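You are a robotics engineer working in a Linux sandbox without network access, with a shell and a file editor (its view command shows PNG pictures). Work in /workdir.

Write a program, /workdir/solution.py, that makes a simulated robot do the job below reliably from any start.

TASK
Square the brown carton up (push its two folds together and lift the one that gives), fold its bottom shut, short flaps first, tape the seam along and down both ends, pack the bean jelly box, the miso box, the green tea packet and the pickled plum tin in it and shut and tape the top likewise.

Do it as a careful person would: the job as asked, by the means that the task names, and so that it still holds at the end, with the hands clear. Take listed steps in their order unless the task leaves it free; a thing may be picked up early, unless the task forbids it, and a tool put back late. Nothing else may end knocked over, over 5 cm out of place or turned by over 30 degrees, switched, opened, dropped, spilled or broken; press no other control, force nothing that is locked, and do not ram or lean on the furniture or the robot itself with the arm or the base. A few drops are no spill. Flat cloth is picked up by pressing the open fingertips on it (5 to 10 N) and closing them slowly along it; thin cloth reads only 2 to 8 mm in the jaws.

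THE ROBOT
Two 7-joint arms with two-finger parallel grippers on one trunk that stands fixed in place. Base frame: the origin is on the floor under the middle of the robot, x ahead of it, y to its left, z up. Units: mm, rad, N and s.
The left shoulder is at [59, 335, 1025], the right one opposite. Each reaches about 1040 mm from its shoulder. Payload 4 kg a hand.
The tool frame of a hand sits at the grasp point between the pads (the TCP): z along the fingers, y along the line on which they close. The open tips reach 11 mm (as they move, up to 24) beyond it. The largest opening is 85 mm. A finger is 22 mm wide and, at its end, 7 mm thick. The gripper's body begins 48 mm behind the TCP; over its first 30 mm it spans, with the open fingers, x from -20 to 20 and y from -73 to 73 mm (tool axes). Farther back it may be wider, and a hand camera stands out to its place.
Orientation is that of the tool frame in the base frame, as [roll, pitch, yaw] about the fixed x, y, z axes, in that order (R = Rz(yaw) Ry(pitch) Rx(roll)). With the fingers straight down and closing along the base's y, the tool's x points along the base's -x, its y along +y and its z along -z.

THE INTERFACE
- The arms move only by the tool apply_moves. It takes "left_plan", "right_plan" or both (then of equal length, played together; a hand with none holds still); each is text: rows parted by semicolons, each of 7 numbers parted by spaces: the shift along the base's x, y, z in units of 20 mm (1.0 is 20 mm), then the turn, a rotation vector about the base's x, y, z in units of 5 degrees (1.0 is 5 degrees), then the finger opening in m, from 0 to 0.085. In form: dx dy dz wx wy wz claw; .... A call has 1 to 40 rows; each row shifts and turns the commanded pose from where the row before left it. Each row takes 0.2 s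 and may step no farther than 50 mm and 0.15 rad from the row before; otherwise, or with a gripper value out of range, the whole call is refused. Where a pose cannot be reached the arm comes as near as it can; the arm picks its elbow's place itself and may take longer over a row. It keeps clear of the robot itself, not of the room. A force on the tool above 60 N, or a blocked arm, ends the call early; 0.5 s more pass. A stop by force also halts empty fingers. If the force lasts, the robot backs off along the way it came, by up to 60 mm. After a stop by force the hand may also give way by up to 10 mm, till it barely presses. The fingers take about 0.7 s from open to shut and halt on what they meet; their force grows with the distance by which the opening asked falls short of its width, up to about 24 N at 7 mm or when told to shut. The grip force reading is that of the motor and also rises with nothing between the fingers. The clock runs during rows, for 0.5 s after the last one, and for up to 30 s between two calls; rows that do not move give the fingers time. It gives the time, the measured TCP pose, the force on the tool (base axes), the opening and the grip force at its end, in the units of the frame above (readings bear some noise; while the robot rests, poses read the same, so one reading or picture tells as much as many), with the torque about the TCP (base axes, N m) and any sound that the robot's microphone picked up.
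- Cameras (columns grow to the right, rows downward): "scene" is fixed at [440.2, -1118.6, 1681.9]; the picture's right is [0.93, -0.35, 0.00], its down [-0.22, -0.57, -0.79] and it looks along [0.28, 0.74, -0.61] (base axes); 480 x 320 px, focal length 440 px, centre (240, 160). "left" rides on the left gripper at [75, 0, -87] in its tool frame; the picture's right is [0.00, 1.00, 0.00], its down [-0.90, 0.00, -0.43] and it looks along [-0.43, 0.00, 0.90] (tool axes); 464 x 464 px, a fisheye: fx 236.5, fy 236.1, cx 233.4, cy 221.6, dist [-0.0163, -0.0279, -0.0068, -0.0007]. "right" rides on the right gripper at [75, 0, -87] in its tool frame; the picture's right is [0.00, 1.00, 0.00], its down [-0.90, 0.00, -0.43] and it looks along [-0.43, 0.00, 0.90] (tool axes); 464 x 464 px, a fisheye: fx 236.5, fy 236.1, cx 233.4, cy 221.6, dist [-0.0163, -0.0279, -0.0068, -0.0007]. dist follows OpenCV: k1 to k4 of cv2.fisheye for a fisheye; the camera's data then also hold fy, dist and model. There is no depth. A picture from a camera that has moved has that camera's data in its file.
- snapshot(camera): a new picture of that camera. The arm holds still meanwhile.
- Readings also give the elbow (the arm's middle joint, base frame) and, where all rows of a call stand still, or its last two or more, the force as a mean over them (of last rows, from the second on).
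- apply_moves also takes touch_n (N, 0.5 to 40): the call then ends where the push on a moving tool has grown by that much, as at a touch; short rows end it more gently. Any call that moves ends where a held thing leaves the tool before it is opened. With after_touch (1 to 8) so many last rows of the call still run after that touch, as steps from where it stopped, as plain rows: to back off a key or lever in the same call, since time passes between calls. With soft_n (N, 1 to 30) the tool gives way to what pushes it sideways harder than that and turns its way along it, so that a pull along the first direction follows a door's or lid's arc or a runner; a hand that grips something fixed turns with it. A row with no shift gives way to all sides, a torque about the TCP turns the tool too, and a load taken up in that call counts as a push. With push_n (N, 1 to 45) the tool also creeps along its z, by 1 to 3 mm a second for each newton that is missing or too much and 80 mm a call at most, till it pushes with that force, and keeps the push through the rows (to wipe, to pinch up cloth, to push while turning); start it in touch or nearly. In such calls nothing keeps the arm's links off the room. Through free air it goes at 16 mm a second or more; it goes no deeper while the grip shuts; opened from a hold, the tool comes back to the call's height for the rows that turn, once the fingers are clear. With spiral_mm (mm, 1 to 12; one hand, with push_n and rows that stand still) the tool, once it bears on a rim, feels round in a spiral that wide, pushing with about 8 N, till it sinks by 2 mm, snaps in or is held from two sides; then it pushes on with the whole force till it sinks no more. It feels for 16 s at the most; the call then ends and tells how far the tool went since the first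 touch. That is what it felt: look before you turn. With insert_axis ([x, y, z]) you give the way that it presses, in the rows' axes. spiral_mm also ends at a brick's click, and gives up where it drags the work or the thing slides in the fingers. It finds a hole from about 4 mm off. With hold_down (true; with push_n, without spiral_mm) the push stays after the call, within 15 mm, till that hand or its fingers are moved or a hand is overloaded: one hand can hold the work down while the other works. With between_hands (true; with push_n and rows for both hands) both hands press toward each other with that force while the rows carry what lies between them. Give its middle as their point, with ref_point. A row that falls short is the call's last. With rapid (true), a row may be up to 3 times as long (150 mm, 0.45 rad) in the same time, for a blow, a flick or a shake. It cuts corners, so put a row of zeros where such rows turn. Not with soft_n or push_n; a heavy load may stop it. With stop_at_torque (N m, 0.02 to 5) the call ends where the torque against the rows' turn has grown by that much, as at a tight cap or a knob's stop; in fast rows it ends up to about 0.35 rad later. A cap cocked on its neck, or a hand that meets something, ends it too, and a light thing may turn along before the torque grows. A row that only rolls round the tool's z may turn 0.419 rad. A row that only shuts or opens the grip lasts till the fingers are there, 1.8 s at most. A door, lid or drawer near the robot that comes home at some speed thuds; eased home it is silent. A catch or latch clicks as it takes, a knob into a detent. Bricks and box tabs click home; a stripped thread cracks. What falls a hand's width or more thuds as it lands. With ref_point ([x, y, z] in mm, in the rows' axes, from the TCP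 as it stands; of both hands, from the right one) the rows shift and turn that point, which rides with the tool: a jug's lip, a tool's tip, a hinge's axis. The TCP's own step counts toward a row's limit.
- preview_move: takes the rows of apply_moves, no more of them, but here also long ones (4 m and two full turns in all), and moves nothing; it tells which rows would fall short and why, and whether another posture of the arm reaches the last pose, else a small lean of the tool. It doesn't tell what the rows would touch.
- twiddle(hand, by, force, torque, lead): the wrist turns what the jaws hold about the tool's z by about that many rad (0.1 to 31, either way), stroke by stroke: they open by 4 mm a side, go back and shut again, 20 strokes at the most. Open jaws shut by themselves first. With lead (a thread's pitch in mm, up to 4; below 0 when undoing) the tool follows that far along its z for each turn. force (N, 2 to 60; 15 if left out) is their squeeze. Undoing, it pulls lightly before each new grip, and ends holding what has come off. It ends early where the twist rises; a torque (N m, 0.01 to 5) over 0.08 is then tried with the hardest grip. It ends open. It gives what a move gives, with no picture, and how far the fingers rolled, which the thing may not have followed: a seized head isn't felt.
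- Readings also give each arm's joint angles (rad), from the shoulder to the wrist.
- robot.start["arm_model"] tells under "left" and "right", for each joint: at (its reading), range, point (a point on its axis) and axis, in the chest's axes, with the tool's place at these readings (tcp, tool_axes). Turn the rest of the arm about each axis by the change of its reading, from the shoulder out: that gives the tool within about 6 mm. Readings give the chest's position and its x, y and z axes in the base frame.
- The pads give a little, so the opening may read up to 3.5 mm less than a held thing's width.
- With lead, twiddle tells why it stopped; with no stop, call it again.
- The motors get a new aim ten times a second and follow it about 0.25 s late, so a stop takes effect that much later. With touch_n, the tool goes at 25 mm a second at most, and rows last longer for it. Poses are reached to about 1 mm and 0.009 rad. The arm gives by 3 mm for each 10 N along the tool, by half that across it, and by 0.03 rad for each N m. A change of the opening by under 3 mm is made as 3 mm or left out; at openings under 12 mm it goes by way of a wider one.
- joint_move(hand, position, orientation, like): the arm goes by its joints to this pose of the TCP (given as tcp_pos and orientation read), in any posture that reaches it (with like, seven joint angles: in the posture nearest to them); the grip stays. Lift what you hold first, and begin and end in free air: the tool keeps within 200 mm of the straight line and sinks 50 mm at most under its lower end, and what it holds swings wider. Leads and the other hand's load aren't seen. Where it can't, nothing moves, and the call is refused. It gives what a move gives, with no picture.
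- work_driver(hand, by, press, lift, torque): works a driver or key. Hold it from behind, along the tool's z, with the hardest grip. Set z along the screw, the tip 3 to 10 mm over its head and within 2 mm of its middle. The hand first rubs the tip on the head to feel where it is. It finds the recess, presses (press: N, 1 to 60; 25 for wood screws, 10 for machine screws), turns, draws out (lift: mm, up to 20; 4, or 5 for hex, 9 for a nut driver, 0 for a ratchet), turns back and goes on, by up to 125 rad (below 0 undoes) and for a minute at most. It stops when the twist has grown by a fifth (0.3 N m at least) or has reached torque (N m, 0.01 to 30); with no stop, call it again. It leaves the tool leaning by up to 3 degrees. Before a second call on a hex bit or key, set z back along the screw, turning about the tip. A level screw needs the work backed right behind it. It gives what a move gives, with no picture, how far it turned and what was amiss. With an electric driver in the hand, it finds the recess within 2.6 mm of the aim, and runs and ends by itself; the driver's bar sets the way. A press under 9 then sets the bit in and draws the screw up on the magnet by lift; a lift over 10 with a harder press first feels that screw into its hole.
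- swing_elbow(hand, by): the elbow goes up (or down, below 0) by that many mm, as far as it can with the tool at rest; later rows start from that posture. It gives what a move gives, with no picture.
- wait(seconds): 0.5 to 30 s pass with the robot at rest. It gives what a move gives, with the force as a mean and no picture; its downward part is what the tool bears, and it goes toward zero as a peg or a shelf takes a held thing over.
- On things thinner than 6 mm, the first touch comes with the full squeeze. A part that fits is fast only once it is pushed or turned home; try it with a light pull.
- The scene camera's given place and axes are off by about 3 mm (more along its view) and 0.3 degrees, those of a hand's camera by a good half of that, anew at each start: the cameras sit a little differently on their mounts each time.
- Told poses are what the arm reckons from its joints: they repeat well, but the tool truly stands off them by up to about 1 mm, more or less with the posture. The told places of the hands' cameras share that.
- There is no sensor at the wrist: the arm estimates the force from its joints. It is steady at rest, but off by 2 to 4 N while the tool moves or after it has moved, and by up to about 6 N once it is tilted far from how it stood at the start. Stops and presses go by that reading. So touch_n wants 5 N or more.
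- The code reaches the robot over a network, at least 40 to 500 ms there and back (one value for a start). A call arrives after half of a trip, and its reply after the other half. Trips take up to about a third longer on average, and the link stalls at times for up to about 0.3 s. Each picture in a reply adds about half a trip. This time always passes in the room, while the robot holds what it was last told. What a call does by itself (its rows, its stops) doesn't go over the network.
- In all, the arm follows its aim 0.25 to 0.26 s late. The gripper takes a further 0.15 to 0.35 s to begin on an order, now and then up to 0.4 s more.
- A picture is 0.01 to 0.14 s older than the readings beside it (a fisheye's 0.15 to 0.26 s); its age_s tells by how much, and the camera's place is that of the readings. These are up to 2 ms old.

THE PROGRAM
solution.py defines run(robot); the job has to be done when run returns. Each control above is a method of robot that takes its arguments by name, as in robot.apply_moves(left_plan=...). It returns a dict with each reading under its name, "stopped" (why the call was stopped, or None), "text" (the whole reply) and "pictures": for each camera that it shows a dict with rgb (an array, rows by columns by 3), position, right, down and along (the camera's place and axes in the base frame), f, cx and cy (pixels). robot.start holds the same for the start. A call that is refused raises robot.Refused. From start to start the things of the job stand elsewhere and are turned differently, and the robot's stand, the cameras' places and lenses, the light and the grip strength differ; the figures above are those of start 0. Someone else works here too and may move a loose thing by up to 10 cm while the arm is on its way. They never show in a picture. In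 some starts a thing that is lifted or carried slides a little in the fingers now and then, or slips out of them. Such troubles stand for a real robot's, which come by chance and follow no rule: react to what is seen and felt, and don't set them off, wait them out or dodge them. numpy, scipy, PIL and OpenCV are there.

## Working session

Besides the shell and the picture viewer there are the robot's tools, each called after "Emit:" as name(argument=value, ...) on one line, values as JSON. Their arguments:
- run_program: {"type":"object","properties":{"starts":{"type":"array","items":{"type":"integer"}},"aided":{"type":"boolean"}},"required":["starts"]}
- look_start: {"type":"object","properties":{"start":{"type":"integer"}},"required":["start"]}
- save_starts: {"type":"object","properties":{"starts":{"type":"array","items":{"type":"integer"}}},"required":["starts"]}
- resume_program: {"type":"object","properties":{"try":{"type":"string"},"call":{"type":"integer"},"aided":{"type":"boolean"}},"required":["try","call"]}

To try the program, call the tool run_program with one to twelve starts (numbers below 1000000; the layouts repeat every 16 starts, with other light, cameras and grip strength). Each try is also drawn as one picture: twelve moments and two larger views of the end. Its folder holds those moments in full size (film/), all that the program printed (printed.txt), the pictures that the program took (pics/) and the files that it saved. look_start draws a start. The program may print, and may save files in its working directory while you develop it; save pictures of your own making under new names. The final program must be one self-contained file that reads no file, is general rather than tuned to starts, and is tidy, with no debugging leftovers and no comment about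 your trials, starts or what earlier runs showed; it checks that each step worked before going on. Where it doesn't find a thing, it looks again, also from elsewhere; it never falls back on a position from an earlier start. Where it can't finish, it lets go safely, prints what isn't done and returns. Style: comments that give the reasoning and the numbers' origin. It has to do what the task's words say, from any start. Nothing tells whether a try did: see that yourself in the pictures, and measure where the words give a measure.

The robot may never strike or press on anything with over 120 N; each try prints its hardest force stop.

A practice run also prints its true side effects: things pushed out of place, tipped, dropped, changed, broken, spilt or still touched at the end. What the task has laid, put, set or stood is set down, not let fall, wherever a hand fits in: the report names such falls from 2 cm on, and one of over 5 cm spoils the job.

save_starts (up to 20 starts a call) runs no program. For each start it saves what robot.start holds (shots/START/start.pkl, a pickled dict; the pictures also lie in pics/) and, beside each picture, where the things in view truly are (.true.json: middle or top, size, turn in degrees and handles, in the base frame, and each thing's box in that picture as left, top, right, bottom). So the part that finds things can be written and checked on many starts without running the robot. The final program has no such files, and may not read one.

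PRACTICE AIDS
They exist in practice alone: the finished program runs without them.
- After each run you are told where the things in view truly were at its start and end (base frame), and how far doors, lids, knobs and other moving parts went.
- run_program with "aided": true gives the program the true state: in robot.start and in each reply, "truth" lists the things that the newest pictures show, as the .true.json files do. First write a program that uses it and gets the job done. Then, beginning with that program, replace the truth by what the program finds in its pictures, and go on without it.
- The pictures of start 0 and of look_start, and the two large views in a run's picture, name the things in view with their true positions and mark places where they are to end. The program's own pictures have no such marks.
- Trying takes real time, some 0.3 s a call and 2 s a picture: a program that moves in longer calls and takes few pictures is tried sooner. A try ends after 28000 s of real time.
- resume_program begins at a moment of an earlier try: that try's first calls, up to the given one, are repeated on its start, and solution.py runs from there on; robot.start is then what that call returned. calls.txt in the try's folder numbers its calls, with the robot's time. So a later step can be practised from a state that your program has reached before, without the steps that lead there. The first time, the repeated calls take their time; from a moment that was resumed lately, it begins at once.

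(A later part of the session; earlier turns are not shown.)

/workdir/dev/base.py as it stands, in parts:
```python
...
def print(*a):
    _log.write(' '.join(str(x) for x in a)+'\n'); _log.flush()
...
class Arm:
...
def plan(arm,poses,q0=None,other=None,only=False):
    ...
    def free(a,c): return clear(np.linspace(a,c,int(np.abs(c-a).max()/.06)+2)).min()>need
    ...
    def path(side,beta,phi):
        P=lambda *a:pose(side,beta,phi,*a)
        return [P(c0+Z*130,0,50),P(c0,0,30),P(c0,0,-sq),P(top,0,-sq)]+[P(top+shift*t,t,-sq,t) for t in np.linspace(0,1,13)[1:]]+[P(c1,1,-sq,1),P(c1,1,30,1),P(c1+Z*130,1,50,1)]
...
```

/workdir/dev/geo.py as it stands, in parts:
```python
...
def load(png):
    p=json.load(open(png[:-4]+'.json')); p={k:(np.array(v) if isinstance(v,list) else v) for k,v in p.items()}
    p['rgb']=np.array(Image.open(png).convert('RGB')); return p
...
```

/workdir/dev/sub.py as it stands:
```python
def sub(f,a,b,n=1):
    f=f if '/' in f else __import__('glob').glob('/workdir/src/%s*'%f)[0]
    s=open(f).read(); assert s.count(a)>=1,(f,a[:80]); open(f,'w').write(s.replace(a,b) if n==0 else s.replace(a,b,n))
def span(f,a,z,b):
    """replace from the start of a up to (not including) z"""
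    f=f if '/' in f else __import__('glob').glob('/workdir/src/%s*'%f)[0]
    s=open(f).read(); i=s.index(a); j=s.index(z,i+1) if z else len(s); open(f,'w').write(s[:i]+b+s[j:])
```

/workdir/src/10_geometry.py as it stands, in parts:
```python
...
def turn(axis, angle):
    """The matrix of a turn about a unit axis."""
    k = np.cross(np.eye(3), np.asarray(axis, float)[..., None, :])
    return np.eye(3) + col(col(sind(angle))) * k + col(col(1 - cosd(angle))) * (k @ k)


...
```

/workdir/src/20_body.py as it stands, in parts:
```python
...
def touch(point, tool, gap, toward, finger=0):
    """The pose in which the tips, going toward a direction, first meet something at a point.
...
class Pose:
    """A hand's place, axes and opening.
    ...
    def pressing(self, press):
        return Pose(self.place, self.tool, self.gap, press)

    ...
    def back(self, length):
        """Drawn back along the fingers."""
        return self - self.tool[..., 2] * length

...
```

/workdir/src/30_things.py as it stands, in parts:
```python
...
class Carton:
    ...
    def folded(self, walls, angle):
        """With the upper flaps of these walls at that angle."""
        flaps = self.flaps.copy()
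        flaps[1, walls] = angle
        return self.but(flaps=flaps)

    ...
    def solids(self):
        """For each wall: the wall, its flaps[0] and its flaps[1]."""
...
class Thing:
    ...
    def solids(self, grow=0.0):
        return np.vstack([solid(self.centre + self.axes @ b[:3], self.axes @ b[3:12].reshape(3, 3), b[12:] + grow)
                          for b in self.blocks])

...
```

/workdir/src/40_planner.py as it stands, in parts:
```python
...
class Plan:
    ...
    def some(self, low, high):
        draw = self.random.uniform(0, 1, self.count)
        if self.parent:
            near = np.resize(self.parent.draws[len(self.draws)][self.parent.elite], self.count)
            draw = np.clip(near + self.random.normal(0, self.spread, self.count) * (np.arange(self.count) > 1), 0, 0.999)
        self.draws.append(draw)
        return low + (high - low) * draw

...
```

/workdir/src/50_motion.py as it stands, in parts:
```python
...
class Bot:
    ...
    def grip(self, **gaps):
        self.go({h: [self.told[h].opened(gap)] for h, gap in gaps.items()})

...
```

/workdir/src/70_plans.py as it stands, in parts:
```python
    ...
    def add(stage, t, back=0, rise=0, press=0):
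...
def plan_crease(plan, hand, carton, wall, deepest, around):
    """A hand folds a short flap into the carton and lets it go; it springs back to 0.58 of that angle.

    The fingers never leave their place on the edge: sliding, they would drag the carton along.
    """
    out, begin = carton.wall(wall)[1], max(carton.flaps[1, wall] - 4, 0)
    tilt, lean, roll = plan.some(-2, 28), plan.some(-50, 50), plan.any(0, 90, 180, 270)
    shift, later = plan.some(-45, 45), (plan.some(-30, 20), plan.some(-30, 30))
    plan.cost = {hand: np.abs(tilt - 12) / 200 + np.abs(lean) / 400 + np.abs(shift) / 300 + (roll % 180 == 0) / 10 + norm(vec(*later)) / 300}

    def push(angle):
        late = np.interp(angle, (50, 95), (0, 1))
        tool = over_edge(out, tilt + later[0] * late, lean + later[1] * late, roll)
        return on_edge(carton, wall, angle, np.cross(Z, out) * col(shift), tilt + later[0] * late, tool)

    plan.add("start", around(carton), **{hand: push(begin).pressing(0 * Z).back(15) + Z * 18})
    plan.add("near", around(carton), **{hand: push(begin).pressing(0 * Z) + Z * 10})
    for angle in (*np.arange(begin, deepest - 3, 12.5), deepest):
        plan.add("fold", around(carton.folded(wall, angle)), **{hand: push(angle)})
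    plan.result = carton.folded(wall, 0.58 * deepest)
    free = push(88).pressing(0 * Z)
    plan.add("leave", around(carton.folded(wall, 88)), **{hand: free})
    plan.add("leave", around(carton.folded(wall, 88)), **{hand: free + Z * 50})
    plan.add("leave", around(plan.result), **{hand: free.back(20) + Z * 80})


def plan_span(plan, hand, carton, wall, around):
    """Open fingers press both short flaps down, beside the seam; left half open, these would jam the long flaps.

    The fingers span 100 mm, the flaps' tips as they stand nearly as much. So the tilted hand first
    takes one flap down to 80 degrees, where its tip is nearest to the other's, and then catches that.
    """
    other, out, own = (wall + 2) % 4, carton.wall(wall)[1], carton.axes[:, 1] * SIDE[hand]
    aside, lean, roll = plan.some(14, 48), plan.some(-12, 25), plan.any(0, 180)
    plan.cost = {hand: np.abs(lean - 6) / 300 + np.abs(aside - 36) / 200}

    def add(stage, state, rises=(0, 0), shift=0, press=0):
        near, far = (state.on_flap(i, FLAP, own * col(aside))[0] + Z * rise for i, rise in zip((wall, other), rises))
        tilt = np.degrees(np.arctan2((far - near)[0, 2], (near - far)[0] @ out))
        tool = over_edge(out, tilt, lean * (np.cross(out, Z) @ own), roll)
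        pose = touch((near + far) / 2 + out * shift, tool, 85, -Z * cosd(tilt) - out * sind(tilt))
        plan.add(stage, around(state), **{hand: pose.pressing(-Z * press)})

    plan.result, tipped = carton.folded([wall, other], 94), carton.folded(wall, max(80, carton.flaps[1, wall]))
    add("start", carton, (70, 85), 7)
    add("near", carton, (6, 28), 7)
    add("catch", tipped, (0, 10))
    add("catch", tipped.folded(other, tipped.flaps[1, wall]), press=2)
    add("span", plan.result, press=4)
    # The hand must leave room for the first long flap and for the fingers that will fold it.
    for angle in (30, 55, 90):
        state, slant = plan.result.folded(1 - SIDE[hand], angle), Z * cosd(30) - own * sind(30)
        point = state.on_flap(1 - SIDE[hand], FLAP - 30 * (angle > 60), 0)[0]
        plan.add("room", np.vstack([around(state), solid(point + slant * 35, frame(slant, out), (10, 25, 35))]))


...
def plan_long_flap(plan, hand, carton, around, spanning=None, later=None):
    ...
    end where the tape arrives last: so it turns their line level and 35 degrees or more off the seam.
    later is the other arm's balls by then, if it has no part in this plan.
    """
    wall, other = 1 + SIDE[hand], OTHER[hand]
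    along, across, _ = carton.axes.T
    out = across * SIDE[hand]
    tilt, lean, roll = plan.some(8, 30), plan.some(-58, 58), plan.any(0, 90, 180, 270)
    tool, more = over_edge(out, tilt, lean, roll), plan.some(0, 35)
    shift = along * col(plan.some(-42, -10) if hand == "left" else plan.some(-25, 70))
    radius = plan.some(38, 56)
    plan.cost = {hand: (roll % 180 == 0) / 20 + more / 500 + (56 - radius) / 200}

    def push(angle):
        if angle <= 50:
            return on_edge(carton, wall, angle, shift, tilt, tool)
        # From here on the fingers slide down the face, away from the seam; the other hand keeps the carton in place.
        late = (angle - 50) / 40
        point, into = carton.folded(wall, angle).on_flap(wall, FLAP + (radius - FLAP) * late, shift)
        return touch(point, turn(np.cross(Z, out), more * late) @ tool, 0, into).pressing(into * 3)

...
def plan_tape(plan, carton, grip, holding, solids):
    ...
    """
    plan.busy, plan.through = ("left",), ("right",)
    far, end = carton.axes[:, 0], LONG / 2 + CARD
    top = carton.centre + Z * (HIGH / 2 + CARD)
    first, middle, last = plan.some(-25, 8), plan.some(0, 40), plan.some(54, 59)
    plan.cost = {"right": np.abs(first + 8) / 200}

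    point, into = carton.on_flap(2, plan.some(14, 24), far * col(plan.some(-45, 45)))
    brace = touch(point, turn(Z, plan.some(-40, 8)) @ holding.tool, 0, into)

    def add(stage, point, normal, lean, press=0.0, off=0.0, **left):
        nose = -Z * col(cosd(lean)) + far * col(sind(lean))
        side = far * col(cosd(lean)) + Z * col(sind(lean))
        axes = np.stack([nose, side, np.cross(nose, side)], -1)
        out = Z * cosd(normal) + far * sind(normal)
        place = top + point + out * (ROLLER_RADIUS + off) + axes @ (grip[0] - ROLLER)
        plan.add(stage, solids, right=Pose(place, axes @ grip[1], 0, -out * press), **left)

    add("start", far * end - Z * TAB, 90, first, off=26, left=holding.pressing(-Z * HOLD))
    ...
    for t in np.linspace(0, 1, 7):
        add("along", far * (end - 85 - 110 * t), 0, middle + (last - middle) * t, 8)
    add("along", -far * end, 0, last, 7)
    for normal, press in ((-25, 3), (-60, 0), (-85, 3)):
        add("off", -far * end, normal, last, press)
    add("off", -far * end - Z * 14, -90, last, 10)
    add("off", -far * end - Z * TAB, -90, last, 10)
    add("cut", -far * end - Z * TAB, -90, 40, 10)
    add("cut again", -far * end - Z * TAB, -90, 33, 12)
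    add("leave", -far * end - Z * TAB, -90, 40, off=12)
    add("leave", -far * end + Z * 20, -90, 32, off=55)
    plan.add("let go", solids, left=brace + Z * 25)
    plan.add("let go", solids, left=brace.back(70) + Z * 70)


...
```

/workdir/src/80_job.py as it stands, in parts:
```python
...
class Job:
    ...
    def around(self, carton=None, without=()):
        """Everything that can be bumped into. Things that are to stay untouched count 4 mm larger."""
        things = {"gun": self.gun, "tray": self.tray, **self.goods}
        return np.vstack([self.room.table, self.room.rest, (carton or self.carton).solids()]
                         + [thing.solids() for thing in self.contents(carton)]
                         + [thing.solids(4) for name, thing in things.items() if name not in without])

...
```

```bash
cd /workdir; cat > tmp/e.py <<'EOF'
import sys; sys.path.insert(0,'dev')
from sub import *
span('70','    free = push(88).pressing(0 * Z)','def plan_span','''    free = push(80).pressing(0 * Z)
    for pose in (push(min(deepest, 98)).pressing(0 * Z), free, free + Z * 45):
        plan.add("leave", around(carton.folded(wall, deepest)), **{hand: pose})
    plan.add("leave", around(plan.result), **{hand: free.back(20) + Z * 70})


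''')
EOF
python3 tmp/e.py; (time STAND=1 python3 dev/mock.py 4,3,10,0 6) 2>&1 | tail -20; grep -A3 "plan fold" tmp/mock4.txt | head -30
```

```text
 4 spot [608.5 -13.  740. ] -30.0  | == END call 36 t=123  (11s)
 3 spot [ 366.7 -573.   740. ] -21.0 6:fold=0.34 | == END call 38 t=129  (17s)
10 spot [607.2 221.9 740. ] -30.0  | FAILED 6 shut the bottom Trouble('no way to fold a long flap')  (17s)
      PLAN FAIL fold a long flap ['-2.21>-2.12']
           why: -2.12 l still hold30 [ -7 -34   2]
 0 spot [ 611. -116.  740.] -42.0  | == END call 36 t=123  (9s)

real	0m28.227s
user	0m53.222s
sys	0m0.727s
 plan fold a short flap =1.00 1.00 0s ['r az-93 ln22']
 plan fold a short flap =1.00 1.00 1s ['r az-176 ln30']
 plan hold the short flaps down =0.97 0.97 0s ['r az-119 ln11']
 plan fold a long flap =0.70 0.70>0.70>0.70>0.70>0.70>0.70 7s ['l az104 ln40', 'r az-120 ln11']
      why: 0.70 r fold10 [  7 -46   7] s16 ; 0.94 apart withdraw15 [ 87 -12 -91]-[ -7  67 -40]
 plan fold a long flap =1.00 1.00 1s ['r az-117 ln30']
== END call 36 t=123 
```

```bash
cd /workdir; cat > tmp/e.py <<'EOF'
import sys; sys.path.insert(0,'dev')
from sub import *
sub('70','plan.some(-25, 70))','plan.some(22 if spanning else -25, 70))')
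EOF
python3 tmp/e.py; python3 dev/build.py --resume 48_4 6 --last 6 --extra tmp/x_crease.py; (STAND=1 python3 dev/mock.py all 9 > tmp/mockall.txt 2>&1 &)
```

```text
048_start4 call 70
```

Emit:
resume_program(try="048_start4", call=70, aided=true)

```text
start 4: the program ran to its end; ended at 242 s after 64 calls; force stops 0; side effects: none; picture: runs/052_start4/film.png
truly, at the start (base frame, mm): brown carton middle [657.0, -30.0, 742.0], turned -94.0 degrees; bean jelly box middle [741.0, 259.0, 758.0], turned -91.0 degrees; brown carton inside top [613.0, -27.0, 818.0], turned -94.0 degrees; miso box middle [664.0, 301.0, 764.0], turned -91.0 degrees; green tea packet middle [582.0, 302.0, 762.0], turned -91.0 degrees; pickled plum tin middle [618.0, 205.0, 765.0], turned -91.0 degrees; brown carton back bottom flap middle [558.0, -173.0, 751.0], turned to 0.0 degrees (shut 90.0, open 0.0); brown carton front bottom flap middle [569.0, -24.0, 742.0], turned to 0.0 degrees (shut 90.0, open 0.0); brown carton back wall middle [647.0, -180.0, 751.0], turned to 178.0 degrees (shut 90.0, open 0.0); green tray middle [659.0, 261.0, 747.0], turned -91.0 degrees; brown carton left bottom flap middle [575.0, 11.0, 748.0], turned to 0.0 degrees (shut 90.0, open 0.0); brown carton left wall middle [660.0, 5.0, 748.0], turned to 2.0 degrees (shut 90.0, open 0.0); brown carton back top flap middle [735.0, -186.0, 751.0], turned to 0.0 degrees (shut 90.0, open 0.0); brown carton front top flap middle [746.0, -36.0, 742.0], turned to 0.0 degrees (shut 90.0, open 0.0); brown carton left top flap middle [745.0, -1.0, 748.0], turned to 0.0 degrees (shut 90.0, open 0.0); red tape gun middle [705.0, -434.0, 769.0], turned -8.0 degrees
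truly, at the end (base frame, mm): brown carton middle [573.0, -83.0, 866.0], turned -29.0 degrees; bean jelly box middle [741.0, 259.0, 758.0], turned -91.0 degrees; brown carton inside top [610.0, -16.0, 911.0], turned -29.0 degrees; miso box middle [664.0, 301.0, 764.0], turned -91.0 degrees; green tea packet middle [582.0, 302.0, 762.0], turned -91.0 degrees; pickled plum tin middle [618.0, 205.0, 765.0], turned -91.0 degrees; brown carton back bottom flap middle [649.0, 51.0, 955.0], turned to 0.0 degrees (shut 90.0, open 0.0); brown carton left bottom flap middle [544.0, 20.0, 927.0], turned to 69.3 degrees (shut 90.0, open 0.0); brown carton front bottom flap middle [573.0, -83.0, 955.0], turned to -0.1 degrees (shut 90.0, open 0.0); brown carton right bottom flap middle [678.0, -53.0, 927.0], turned to 68.7 degrees (shut 90.0, open 0.0); brown carton left wall middle [513.0, 38.0, 866.0], turned to 89.2 degrees (shut 90.0, open 0.0); brown carton back wall middle [649.0, 51.0, 866.0], turned to 90.8 degrees (shut 90.0, open 0.0); brown carton right wall middle [709.0, -70.0, 866.0], turned to 89.2 degrees (shut 90.0, open 0.0); brown carton left top flap middle [513.0, 38.0, 782.0], turned to -0.0 degrees (shut 90.0, open 0.0); brown carton back top flap middle [649.0, 50.0, 778.0], turned to 0.8 degrees (shut 90.0, open 0.0); brown carton front top flap middle [573.0, -82.0, 778.0], turned to 1.2 degrees (shut 90.0, open 0.0)
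truly, parts that move: brown carton back bottom flap turns from 90 (shut) to 0 (open) degrees: 0 at the start, 0 to 0 on the way, 0 at the end; brown carton front bottom flap turns from 90 (shut) to 0 (open) degrees: 0 at the start, -0.1 to 0 on the way, -0.1 at the end; brown carton back wall turns from 90 (shut) to 0 (open) degrees: 178 at the start, 89.9 to 178 on the way, 90.8 at the end; brown carton left bottom flap turns from 90 (shut) to 0 (open) degrees: 0 at the start, 0 to 116.4 on the way, 69.3 at the end; brown carton left wall turns from 90 (shut) to 0 (open) degrees: 2 at the start, 2 to 90.1 on the way, 89.2 at the end; brown carton back top flap turns from 90 (shut) to 0 (open) degrees: 0 at the start, 0 to 1.8 on the way, 0.8 at the end; brown carton front top flap turns from 90 (shut) to 0 (open) degrees: 0 at the start, -0.1 to 1.2 on the way, 1.2 at the end; brown carton left top flap turns from 90 (shut) to 0 (open) degrees: 0 at the start, 0 to 0 on the way, -0 at the end
```

```bash
cd /workdir; cat runs/052_start4/log.txt | cut -c1-200; cat tmp/mockall.txt
```

```text
== 6 shut the bottom  call 70  t=166
 plan fold a short flap =1.00 1.00 0s ['r az-93 ln22']
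   carton off by [-0.  0.  0.] 0.0 deg lewa=89.6
tool z.out -0.08  y.out 1.00 x.out 0.04
  a  0 flap 0.2 skew 90.4 moved in -0.4 side 0.5  F out -0.7 up 9.1  e out -0.1 up 10.2
  a 12 flap 11.5 skew 90.4 moved in -0.4 side 0.3  F out 1.6 up 10.2  e out 1.3 up 10.2
  a 25 flap 23.5 skew 90.4 moved in -0.1 side 1.0  F out -0.5 up 9.5  e out 0.2 up 10.0
  a 37 flap 37.2 skew 90.4 moved in -0.7 side 0.6  F out -1.5 up 7.1  e out -0.9 up 6.5
  a 50 flap 50.0 skew 90.4 moved in -0.2 side 0.7  F out -1.1 up 3.2  e out -1.0 up 4.0
  a 62 flap 63.1 skew 90.4 moved in -0.3 side 0.2  F out -0.2 up 2.1  e out -0.5 up 1.5
  a 75 flap 76.1 skew 90.2 moved in 0.3 side -0.2  F out 1.0 up 1.5  e out 0.5 up 0.3
  a 87 flap 87.8 skew 89.9 moved in 0.7 side -0.2  F out 0.2 up 1.7  e out 0.7 up 0.5
  a100 flap 99.3 skew 90.4 moved in 1.6 side 0.1  F out 2.1 up 1.1  e out 0.3 up 0.8
  a112 flap 111.8 skew 90.5 moved in 1.7 side 0.2  F out 1.2 up 1.7  e out -0.7 up 0.1
  a117 flap 115.7 skew 90.5 moved in 1.5 side 0.1  F out -0.8 up 1.1  e out -0.1 up 0.5
   carton off by [ 0.3 -0.2 -0. ] 0.2 deg ribofl=68.8 lewa=89.5
 plan fold a short flap =1.00 1.00 0s ['r az-140 ln34']
   carton off by [-0.1  0.  -0. ] 0.0 deg lewa=89.5 ribofl=68.8
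tool z.out -0.17  y.out -0.15 x.out -0.97
  a  0 flap 1.6 skew 90.5 moved in -0.5 side -1.3  F out 0.1 up 9.7  e out -1.1 up 7.8
  a 12 flap 13.1 skew 90.5 moved in -0.5 side -1.3  F out 3.1 up 9.3  e out 0.0 up 7.8
  a 25 flap 25.2 skew 90.6 moved in -0.4 side -1.3  F out -0.2 up 9.7  e out -1.3 up 7.2
  a 37 flap 37.1 skew 90.6 moved in -0.4 side -0.6  F out 0.8 up 4.6  e out -1.0 up 4.7
  a 50 flap 49.1 skew 90.6 moved in -0.2 side -0.3  F out 0.6 up 2.8  e out -0.2 up 2.7
  a 62 flap 61.0 skew 90.8 moved in 1.0 side -0.3  F out 1.1 up 2.8  e out -0.2 up 2.0
  a 75 flap 74.1 skew 90.5 moved in 1.9 side -0.2  F out 2.1 up 1.9  e out -0.1 up 1.2
  a 87 flap 85.5 skew 90.7 moved in 2.7 side -0.4  F out 0.5 up 2.3  e out -0.1 up 1.7
  a100 flap 98.7 skew 90.7 moved in 2.7 side -0.4  F out 1.6 up 2.5  e out -0.3 up 1.4
  a112 flap 111.9 skew 90.7 moved in 2.7 side -0.4  F out 0.9 up 2.1  e out 0.6 up 1.0
  a117 flap 116.1 skew 90.7 moved in 2.7 side -0.4  F out 0.3 up 2.3  e out 0.1 up 1.0
   carton off by [ 0.9 -0.2  0. ] 1.2 deg lebofl=69.3 ribofl=68.7 lewa=89.2 frtofl=1.2
== END call 134 t=242 
 0 spot [ 611. -116.  740.] -42.0  | FAILED 8 tape the bottom Trouble('no way to tape the seam')  (13s)
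      PLAN FAIL tape the seam ['-0.04>-0.04>-0.04>-0.04']
           why: -0.04 r cut again43 [141   9 107] s20 ; 0.17 apart along31 [ 87  12 -91]-[ 72 -66  59] ; 0.58 r ease leave48[ 0.5  0.1 -0.6  2.2 -1.3 -0.6 -1.5]
 1 spot [611. -85. 740.] -39.0  | FAILED 8 tape the bottom Trouble('no way to tape the seam')  (12s)
      PLAN FAIL tape the seam ['-0.04>-0.04>-0.04>-0.04']
           why: -0.04 r cut again44 [141   9 107] s20 ; -0.04 apart leave46 [  7  55 -63]-[ 93 -52  71] ; 0.42 r ease on15[-0.5  0.3 -1.   2.   0.5 -0.1 -2.8]
 2 spot [ 610.3 -119.   740. ] -42.0  | FAILED 8 tape the bottom Trouble('no way to tape the seam')  (11s)
      PLAN FAIL tape the seam ['-0.04>-0.04>-0.04>-0.04']
           why: -0.04 r cut again43 [141   9 107] s20 ; 0.17 apart along31 [ 87  12 -91]-[ 72 -66  59] ; 0.36 r ease along26[-0.6  0.2 -1.1  2.1  0.4 -0.1 -2.9]
 3 spot [ 366.7 -573.   740. ] -21.0 6:fold=0.34 | FAILED 8 tape the bottom Trouble('no way to tape the seam')  (18s)
      PLAN FAIL tape the seam ['-0.04>-0.04>-0.04>-0.04']
           why: -0.04 r cut again43 [141   9 107] s20 ; 0.05 r ease on4[-1.1  0.9 -0.2  0.7 -0.8  2.  -1.2]
 4 spot [608.5 -13.  740. ] -30.0  | FAILED 8 tape the bottom Trouble('no way to tape the seam')  (12s)
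      PLAN FAIL tape the seam ['-0.22>-0.04>-0.04>-0.04']
           why: -0.04 r cut again45 [141   9 107] s20 ; -0.04 apart along31 [ 87  12 -91]-[ 72 -66  59] ; 0.24 r ease along25[-0.3  0.3 -0.9  1.9  0.6 -0.1 -2.9]
 5 spot [ 605.2 -130.   740. ] -45.0  | FAILED 8 tape the bottom Trouble('no way to tape the seam')  (11s)
      PLAN FAIL tape the seam ['-0.04>-0.88>-0.04>-0.04']
           why: -0.04 r cut again44 [141   9 107] s20 ; 0.06 apart along33 [  7  55 -63]-[93 -1 71] ; 0.78 r ease leave49[ 0.4  0.1 -0.8  2.2 -1.3 -0.7 -1.5]
 6 spot [ 610. -140.  740.] -45.0  | FAILED 8 tape the bottom Trouble('no way to tape the seam')  (10s)
      PLAN FAIL tape the seam ['-0.04>-0.04>-0.04>-0.04']
           why: -0.04 r cut again43 [141   9 107] s20 ; -0.03 apart along33 [  7  55 -63]-[93 -1 71] ; 0.71 r ease along28[-0.   0.1 -0.7  2.2 -0.5 -0.4 -2. ]
 7 spot [ 613.3 -109.   740. ] -42.0  | FAILED 8 tape the bottom Trouble('no way to tape the seam')  (10s)
      PLAN FAIL tape the seam ['-0.04>-0.04>-0.04>-0.04']
           why: -0.04 r cut again44 [141   9 107] s20 ; 0.01 apart cut42 [  7  55 -63]-[ 93 -52  71] ; 0.47 r ease on14[-0.7  0.4 -1.1  2.   0.5 -0.1 -2.8]
 8 spot [ 348.8 -515.9  740. ] -12.0  | FAILED 8 tape the bottom Trouble('no way to tape the seam')  (10s)
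      PLAN FAIL tape the seam ['-0.04>-0.04>-0.04>-0.04']
           why: -0.04 r cut again43 [141   9 107] s20 ; 0.60 r ease on4[-1.2  1.2 -1.4  0.7  0.1  1.9 -1.7]
 9 spot [ 607. -156.  740.] -48.0  | FAILED 8 tape the bottom Trouble('no way to tape the seam')  (9s)
      PLAN FAIL tape the seam ['-1.07>-0.04>-0.04>-0.04']
           why: -0.04 r cut again43 [141   9 107] s20 ; 0.02 apart along32 [  7  55 -63]-[93 -1 71] ; 0.78 r ease along25[-0.2  0.1 -0.7  2.2 -0.5 -0.4 -2. ]
10 spot [607.2 221.9 740. ] -30.0 SLID | FAILED 8 tape the bottom Trouble('no way to tape the seam')  (13s)
      PLAN FAIL tape the seam ['-0.99>-0.04>-0.40>-0.04']
           why: -0.04 r cut again43 [141   9 107] s20 ; 0.22 apart along32 [ -7 -55 -63]-[93 -1 71]
11 spot [651.8 249.6 740. ] -30.0 6:fold=0.50 6:fold=0.57 SLID | FAILED 8 tape the bottom Trouble('no way to tape the seam')  (12s)
      PLAN FAIL tape the seam ['-1.41>-0.04>-0.04>-0.04']
           why: -0.04 r cut again43 [163   9  68] s20 ; 0.40 apart along32 [ -7 -55 -63]-[93 -1 71]
12 spot [ 330.7 -540.   740. ] -18.0 6:fold=0.59 | FAILED 8 tape the bottom Trouble('no way to tape the seam')  (18s)
      PLAN FAIL tape the seam ['-0.04>-0.04>-0.04>-0.04']
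           why: -0.04 r cut again43 [141   9 107] s20 ; -0.03 r ease let go53[-2.2  0.3 -0.3  1.9 -0.3  2.   0.3] ; 0.44 apart start0 [  58   34 -152]-link0
13 spot [627.5 200.3 740. ] -30.0 6:fold=0.49 SLID | FAILED 8 tape the bottom Trouble('no way to tape the seam')  (15s)
      PLAN FAIL tape the seam ['-0.97>-0.86>-0.96']
           why: -0.86 apart along28 [ 87  12 -91]-[ 72 -66  59] ; -0.04 r cut again44 [141   9 107] s20
14 spot [ 612. -130.  740.] -45.0  | FAILED 8 tape the bottom Trouble('no way to tape the seam')  (10s)
      PLAN FAIL tape the seam ['-0.04>-0.04>-0.04>-0.04']
           why: -0.04 r cut again43 [141   9 107] s20 ; 0.01 apart along33 [  7  55 -63]-[93 -1 71] ; 0.69 r ease along28[ 0.2  0.1 -0.5  2.2 -0.5 -0.4 -2. ]
15 spot [ 611.5 -150.   740. ] -48.0  | FAILED 8 tape the bottom Trouble('no way to tape the seam')  (10s)
      PLAN FAIL tape the seam ['-0.04>-0.04>-0.04>-0.04']
           why: -0.04 r cut again44 [141   9 107] s20 ; 0.08 apart along31 [ 87  12 -91]-[ 72 -66  59] ; 0.77 r ease along27[-0.1  0.1 -0.7  2.2 -0.5 -0.3 -2. ]
```

```bash
cd /workdir; cat > tmp/e.py <<'EOF'
import sys; sys.path.insert(0,'dev')
from sub import *
sub('70','-90, 33, 12)','-90, 35, 13)')
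EOF
python3 tmp/e.py; time python3 dev/mock.py all 2>&1 | cut -c1-260
```

```text
 0 spot [ 611. -116.  740.] -42.0 2:square=0.51 8:tape=0.40 20:tape=0.40 | == END call 238 t=765  (68s)
 1 spot [611. -85. 740.] -39.0 8:tape=0.38 20:tape=0.38 | == END call 225 t=721  (45s)
 2 spot [ 610.3 -119.   740. ] -42.0 8:tape=0.38 20:tape=0.38 | == END call 224 t=720  (67s)
 3 spot [ 366.7 -573.   740. ] -21.0 8:tape=0.37 18:fold=0.49 20:tape=0.37 SLID | == END call 232 t=746  (63s)
 4 spot [608.5 -13.  740. ] -30.0 8:tape=0.39 18:fold=0.64 20:tape=0.39 | == END call 237 t=757  (53s)
 5 spot [ 605.2 -130.   740. ] -45.0 8:tape=0.38 20:tape=0.38 SLID | == END call 255 t=814  (63s)
 6 spot [ 610. -140.  740.] -45.0 2:square=0.57 8:tape=0.39 20:tape=0.39 | == END call 229 t=733  (83s)
 7 spot [ 613.3 -109.   740. ] -42.0 2:square=0.56 6:fold=0.64 8:tape=0.40 15:pack=0.50 | FAILED 20 tape the top Trouble('no way to tape the seam')  (74s)
      PLAN FAIL tape the seam ['-0.34>-0.29>-0.22>-0.21']
           why: -0.21 apart along30 [ 87  12 -91]-[ 72 -66  59] ; 0.42 r cut again45 [141   9 107] s20 ; 0.53 r ease start0[-0.7  1.  -1.   1.3  2.8 -0.5  1.3]
 8 spot [ 348.8 -515.9  740. ] -12.0 2:square=0.44 3:square=0.46 8:tape=0.37 18:fold=0.59 20:tape=0.37 SLID | == END call 235 t=755  (90s)
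 9 spot [ 607. -156.  740.] -48.0  | FAILED 8 tape the bottom Trouble('no way to tape the seam')  (33s)
      PLAN FAIL tape the seam ['-0.23>-0.09>-0.09>-0.38']
           why: -0.09 apart along33 [ -7 -55 -63]-[93 -1 71] ; 0.37 r cut again44 [141   9 107] s20 ; 0.73 r ease along27[-0.2  0.1 -0.7  2.2 -0.5 -0.4 -2. ]
10 spot [607.2 221.9 740. ] -30.0 2:square=0.45 3:square=0.45 4:turn=0.47 6:fold=0.43 8:tape=0.40 20:tape=0.40 SLID SLID | == END call 229 t=725  (100s)
11 spot [651.8 249.6 740. ] -30.0 2:square=0.42 3:square=0.42 6:fold=0.49 8:tape=0.44 18:fold=0.59 20:tape=0.44 SLID SLID | == END call 232 t=741  (110s)
12 spot [ 330.7 -540.   740. ] -18.0 2:square=0.59 8:tape=0.38 20:tape=0.38 SLID | == END call 241 t=783  (54s)
13 spot [627.5 200.3 740. ] -30.0 2:square=0.43 3:square=0.43 8:tape=0.43 20:tape=0.43 SLID SLID | == END call 228 t=730  (70s)
14 spot [ 612. -130.  740.] -45.0 8:tape=0.38 13:pack=0.64 20:tape=0.38 | == END call 243 t=778  (58s)
15 spot [ 611.5 -150.   740. ] -48.0  | FAILED 8 tape the bottom Trouble('no way to tape the seam')  (38s)
      PLAN FAIL tape the seam ['-0.22>-0.30>-0.35>0.18>0.20>0.21']
           why: 0.21 apart along31 [ -7 -55 -63]-[93 -1 71] ; 0.46 r cut again43 [141   9 107] s20 ; 0.90 r ease along25[-0.   0.1 -0.7  2.2 -0.6 -0.4 -1.9]
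real	9m11.820s
user	17m40.522s
sys	0m1.715s
```

```bash
cd /workdir; cat > tmp/e.py <<'EOF'
import sys; sys.path.insert(0,'dev')
from sub import *
sub('70','''    brace = touch(point, turn(Z, plan.some(-40, 8)) @ holding.tool, 0, into)

    def add(stage, point, normal, lean, press=0.0, off=0.0, **left):''','''    brace = touch(point, turn(far, plan.some(-25, 0)) @ turn(Z, plan.some(-50, 8)) @ holding.tool, 0, into)

    def add(stage, point, normal, lean, press=0.0, off=0.0, **left):''')
sub('70','''        plan.add(stage, solids, right=Pose(place, axes @ grip[1], 0, -out * press), **left)''','''        plan.add(stage, solids[:1] if lean is 0 else solids, right=Pose(place, axes @ grip[1], 0, -out * press), **left)''')
sub('70','solids[:1] if lean is 0 else solids','solids[:1] if "cut" in stage else solids')
sub('70','-90, 35, 13)','-90, 34, 13)')
EOF
python3 tmp/e.py; cat dev/shots.py; ls runs/048_start4 | head -150 | tr '\n' ' '; (python3 dev/mock.py 7,9,15,13 20 > tmp/mockall.txt 2>&1 &)
python3 - <<'EOF'
import glob,pickle
for f in sorted(glob.glob('/workdir/runs/048_start4/shot*.pkl')):
    s=pickle.load(open(f,'rb')); print(s['n'],s['cam'][0],s['step'][:14].replace(' ','_'),end=' | ')
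EOF
```

```text
import sys,glob,pickle,cv2,numpy as np
# dev/shots.py RUN n1,n2,.. [scale] [crop] [cols]
rr=sys.argv[1].split('_'); d=glob.glob('/workdir/runs/%03d_*%s'%(int(rr[0]),'start'+rr[1] if rr[1:] else ''))[0]; sc=float(sys.argv[3]) if len(sys.argv)>3 else 1; k=tuple(map(int,sys.argv[4].split(','))) if len(sys.argv)>4 and sys.argv[4]!='-' else None; cols=int(sys.argv[5]) if len(sys.argv)>5 else 3
ims=[]
for n in sys.argv[2].split(','):
    s=pickle.load(open(d+'/shot%03d.pkl'%int(n),'rb')); im=cv2.imdecode(s['jpg'],1)[...,::-1]
    if k and s['cam']=='scene': im=im[k[1]:k[3],k[0]:k[2]]
    z=sc if s['cam']=='scene' or not k else 1
    im=cv2.resize(im,None,fx=z,fy=z,interpolation=cv2.INTER_CUBIC).copy(); cv2.putText(im,n+s['cam'],(3,14),0,.5,(0,255,255)); ims.append(im)
h=max(i.shape[0] for i in ims); w=max(i.shape[1] for i in ims); ims=[np.pad(i,((0,h-i.shape[0]),(0,w-i.shape[1]),(0,0))) for i in ims]; cols=min(cols,len(ims))
while len(ims)%cols: ims.append(ims[0]*0)
cv2.imwrite('/workdir/tmp/m.png',np.vstack([np.hstack(ims[k:k+cols]) for k in range(0,len(ims),cols)]))
calls.txt film film.png layout.json log.txt pics printed.txt shot002.pkl shot004.pkl shot005.pkl shot015.pkl shot016.pkl shot028.pkl shot029.pkl shot033.pkl shot034.pkl shot040.pkl shot041.pkl shot047.pkl shot048.pkl shot054.pkl shot055.pkl shot062.pkl shot063.pkl shot069.pkl shot070.pkl shot074.pkl shot075.pkl shot085.pkl shot086.pkl shot094.pkl shot095.pkl shot102.pkl shot103.pkl shot105.pkl shot106.pkl shot109.pkl shot112.pkl shot113.pkl shot118.pkl shot119.pkl shot126.pkl shot127.pkl shot131.pkl shot136.pkl shot141.pkl shot147.pkl shot155.pkl shot158.pkl shot173.pkl shot174.pkl shot180.pkl shot181.pkl shot190.pkl shot191.pkl shot197.pkl shot198.pkl shot202.pkl shot203.pkl shot204.pkl shot205.pkl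 shot218.pkl shot219.pkl shot220.pkl shot221.pkl shot234.pkl shot235.pkl shot236.pkl shot237.pkl shot249.pkl shot250.pkl shot251.pkl shot252.pkl shot268.pkl shot269.pkl shot279.pkl shot280.pkl shot291.pkl shot292.pkl shot295.pkl shot298.pkl shot299.pkl shot306.pkl shot307.pkl shot311.pkl shot316.pkl shot318.pkl shot323.pkl shot328.pkl shot336.pkl shot339.pkl solution.py state00.pkl state01.pkl state02.pkl state03.pkl state04.pkl state05.pkl state06.pkl state07.pkl state08.pkl state09.pkl state10.pkl state11.pkl state12.pkl state13.pkl state14.pkl state15.pkl state16.pkl state17.pkl state18.pkl state19.pkl state20.pkl state21.pkl state22.pkl state23.pkl 2 l find_the_thing | 4 r find_the_thing | 5 s find_the_thing | 15 l square_the_car | 16 r square_the_car | 28 l square_the_car | 29 r square_the_car | 33 l stand_the_cart | 34 r stand_the_cart | 40 l stand_the_cart | 41 r stand_the_cart | 47 l put_it_in_plac | 48 r put_it_in_plac | 54 l put_it_in_plac | 55 r put_it_in_plac | 62 l put_it_in_plac | 63 r put_it_in_plac | 69 l put_it_in_plac | 70 r put_it_in_plac | 74 l shut_the_botto | 75 r shut_the_botto | 85 l shut_the_botto | 86 r shut_the_botto | 94 l shut_the_botto | 95 r shut_the_botto | 102 l shut_the_botto | 103 r shut_the_botto | 105 l shut_the_botto | 106 r shut_the_botto | 109 s shut_the_botto | 112 l shut_the_botto | 113 r shut_the_botto | 118 l shut_the_botto | 119 r shut_the_botto | 126 l shut_the_botto | 127 r shut_the_botto | 131 s shut_the_botto | 136 r take_the_tape_ | 141 r take_the_tape_ | 147 r tape_the_botto | 155 s tape_the_botto | 158 r put_the_tape_g | 173 l turn_the_carto | 174 r turn_the_carto | 180 l turn_the_carto | 181 r turn_the_carto | 190 l turn_the_carto | 191 r turn_the_carto | 197 l turn_the_carto | 198 r turn_the_carto | 202 l pack_the_miso_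 | 203 r pack_the_miso_ | 204 l pack_the_miso_ | 205 r pack_the_miso_ | 218 l pack_the_green | 219 r pack_the_green | 220 l pack_the_green | 221 r pack_the_green | 234 l pack_the_bean_ | 235 r pack_the_bean_ | 236 l pack_the_bean_ | 237 r pack_the_bean_ | 249 l pack_the_pickl | 250 r pack_the_pickl | 251 l pack_the_pickl | 252 r pack_the_pickl | 268 l shut_the_top | 269 r shut_the_top | 279 l shut_the_top | 280 r shut_the_top | 291 l shut_the_top | 292 r shut_the_top | 295 s shut_the_top | 298 l shut_the_top | 299 r shut_the_top | 306 l shut_the_top | 307 r shut_the_top | 311 s shut_the_top | 316 r take_the_tape_ | 318 r take_the_tape_ | 323 r take_the_tape_ | 328 r tape_the_top | 336 s tape_the_top | 339 r put_the_tape_g | 
```

```bash
cd /workdir; python3 dev/shots.py 48_4 2,4,5,15,16,28,33,34,40,41,69,70 0.9 - 4
```

```text
(no output)
```

View /workdir/tmp/m.png

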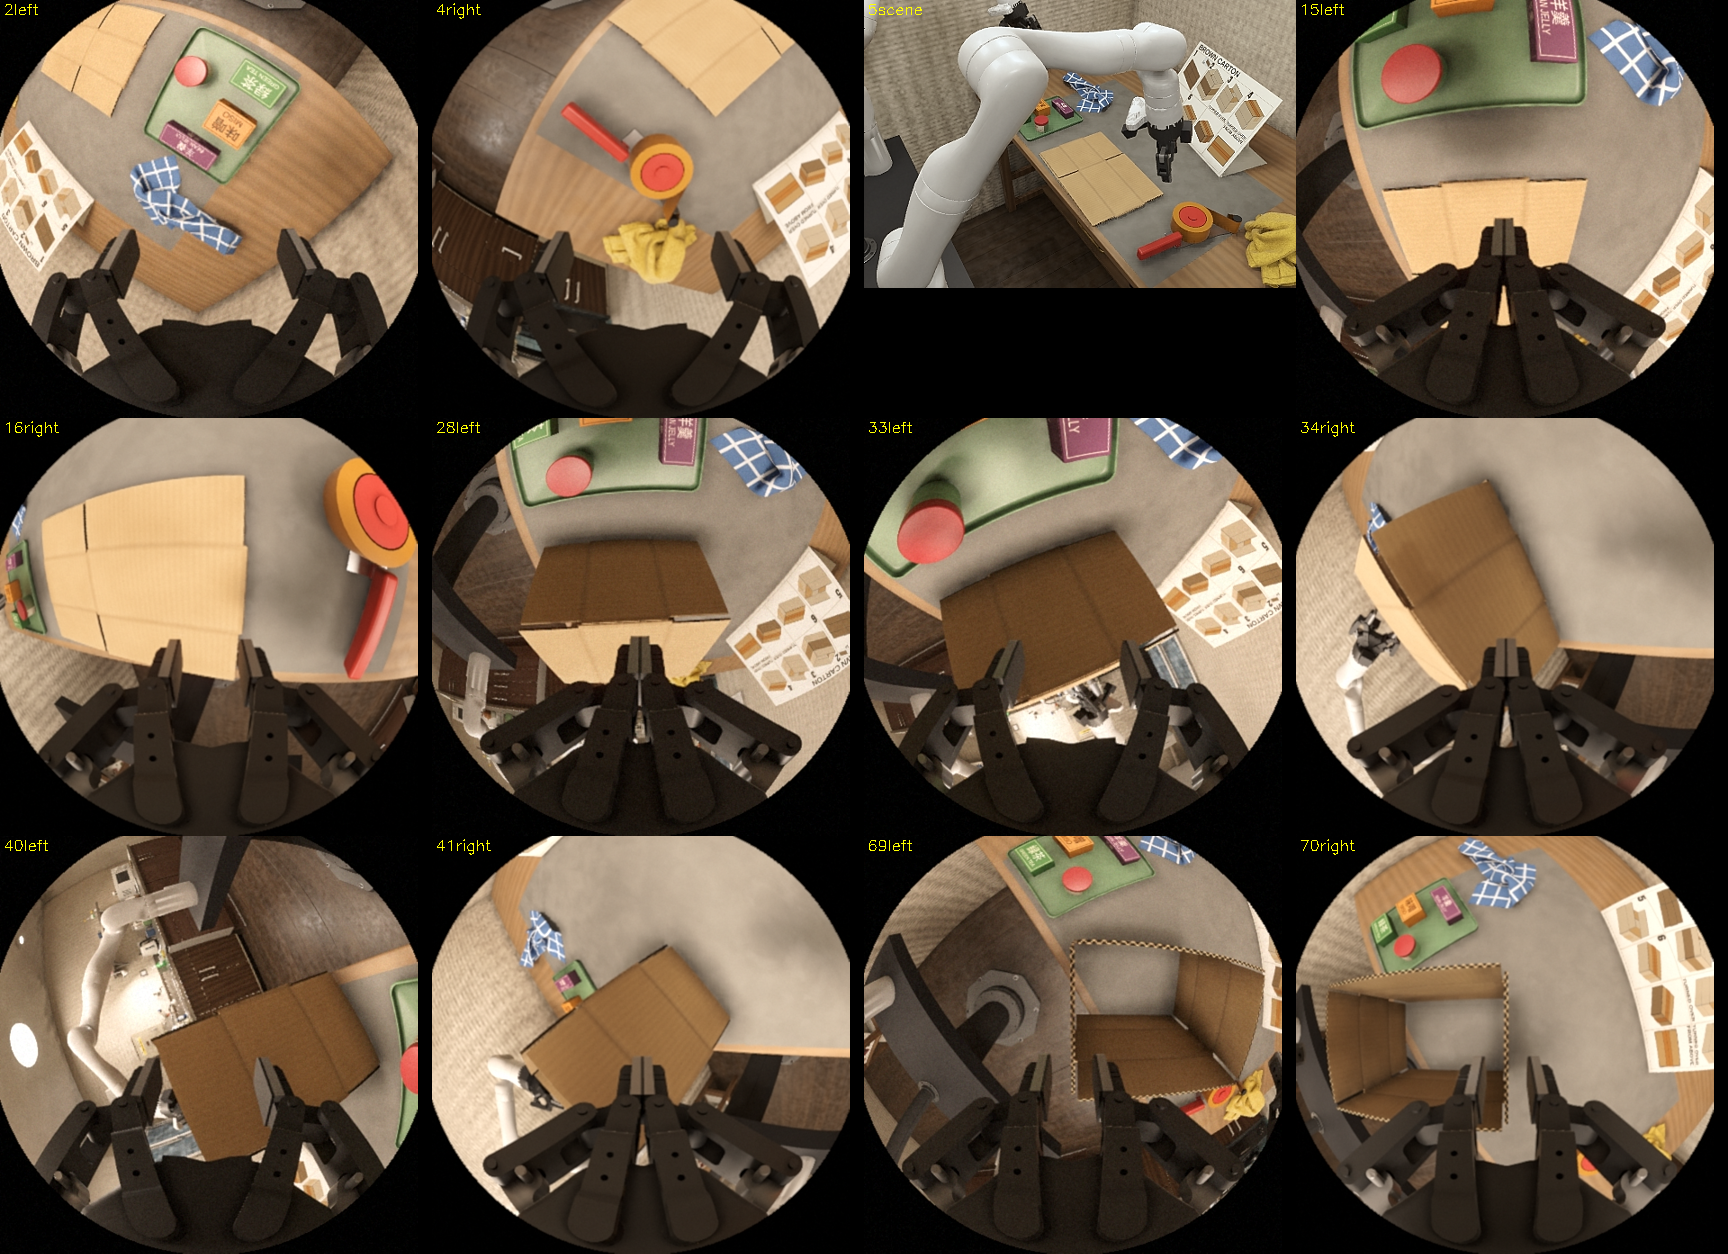

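```bash
cd /workdir; python3 dev/shots.py 48_4 94,95,102,113,119,126,136,141,174,202,220,251 0.9 - 4; cat tmp/mockall.txt | cut -c1-250
```

```text
(no output)
```

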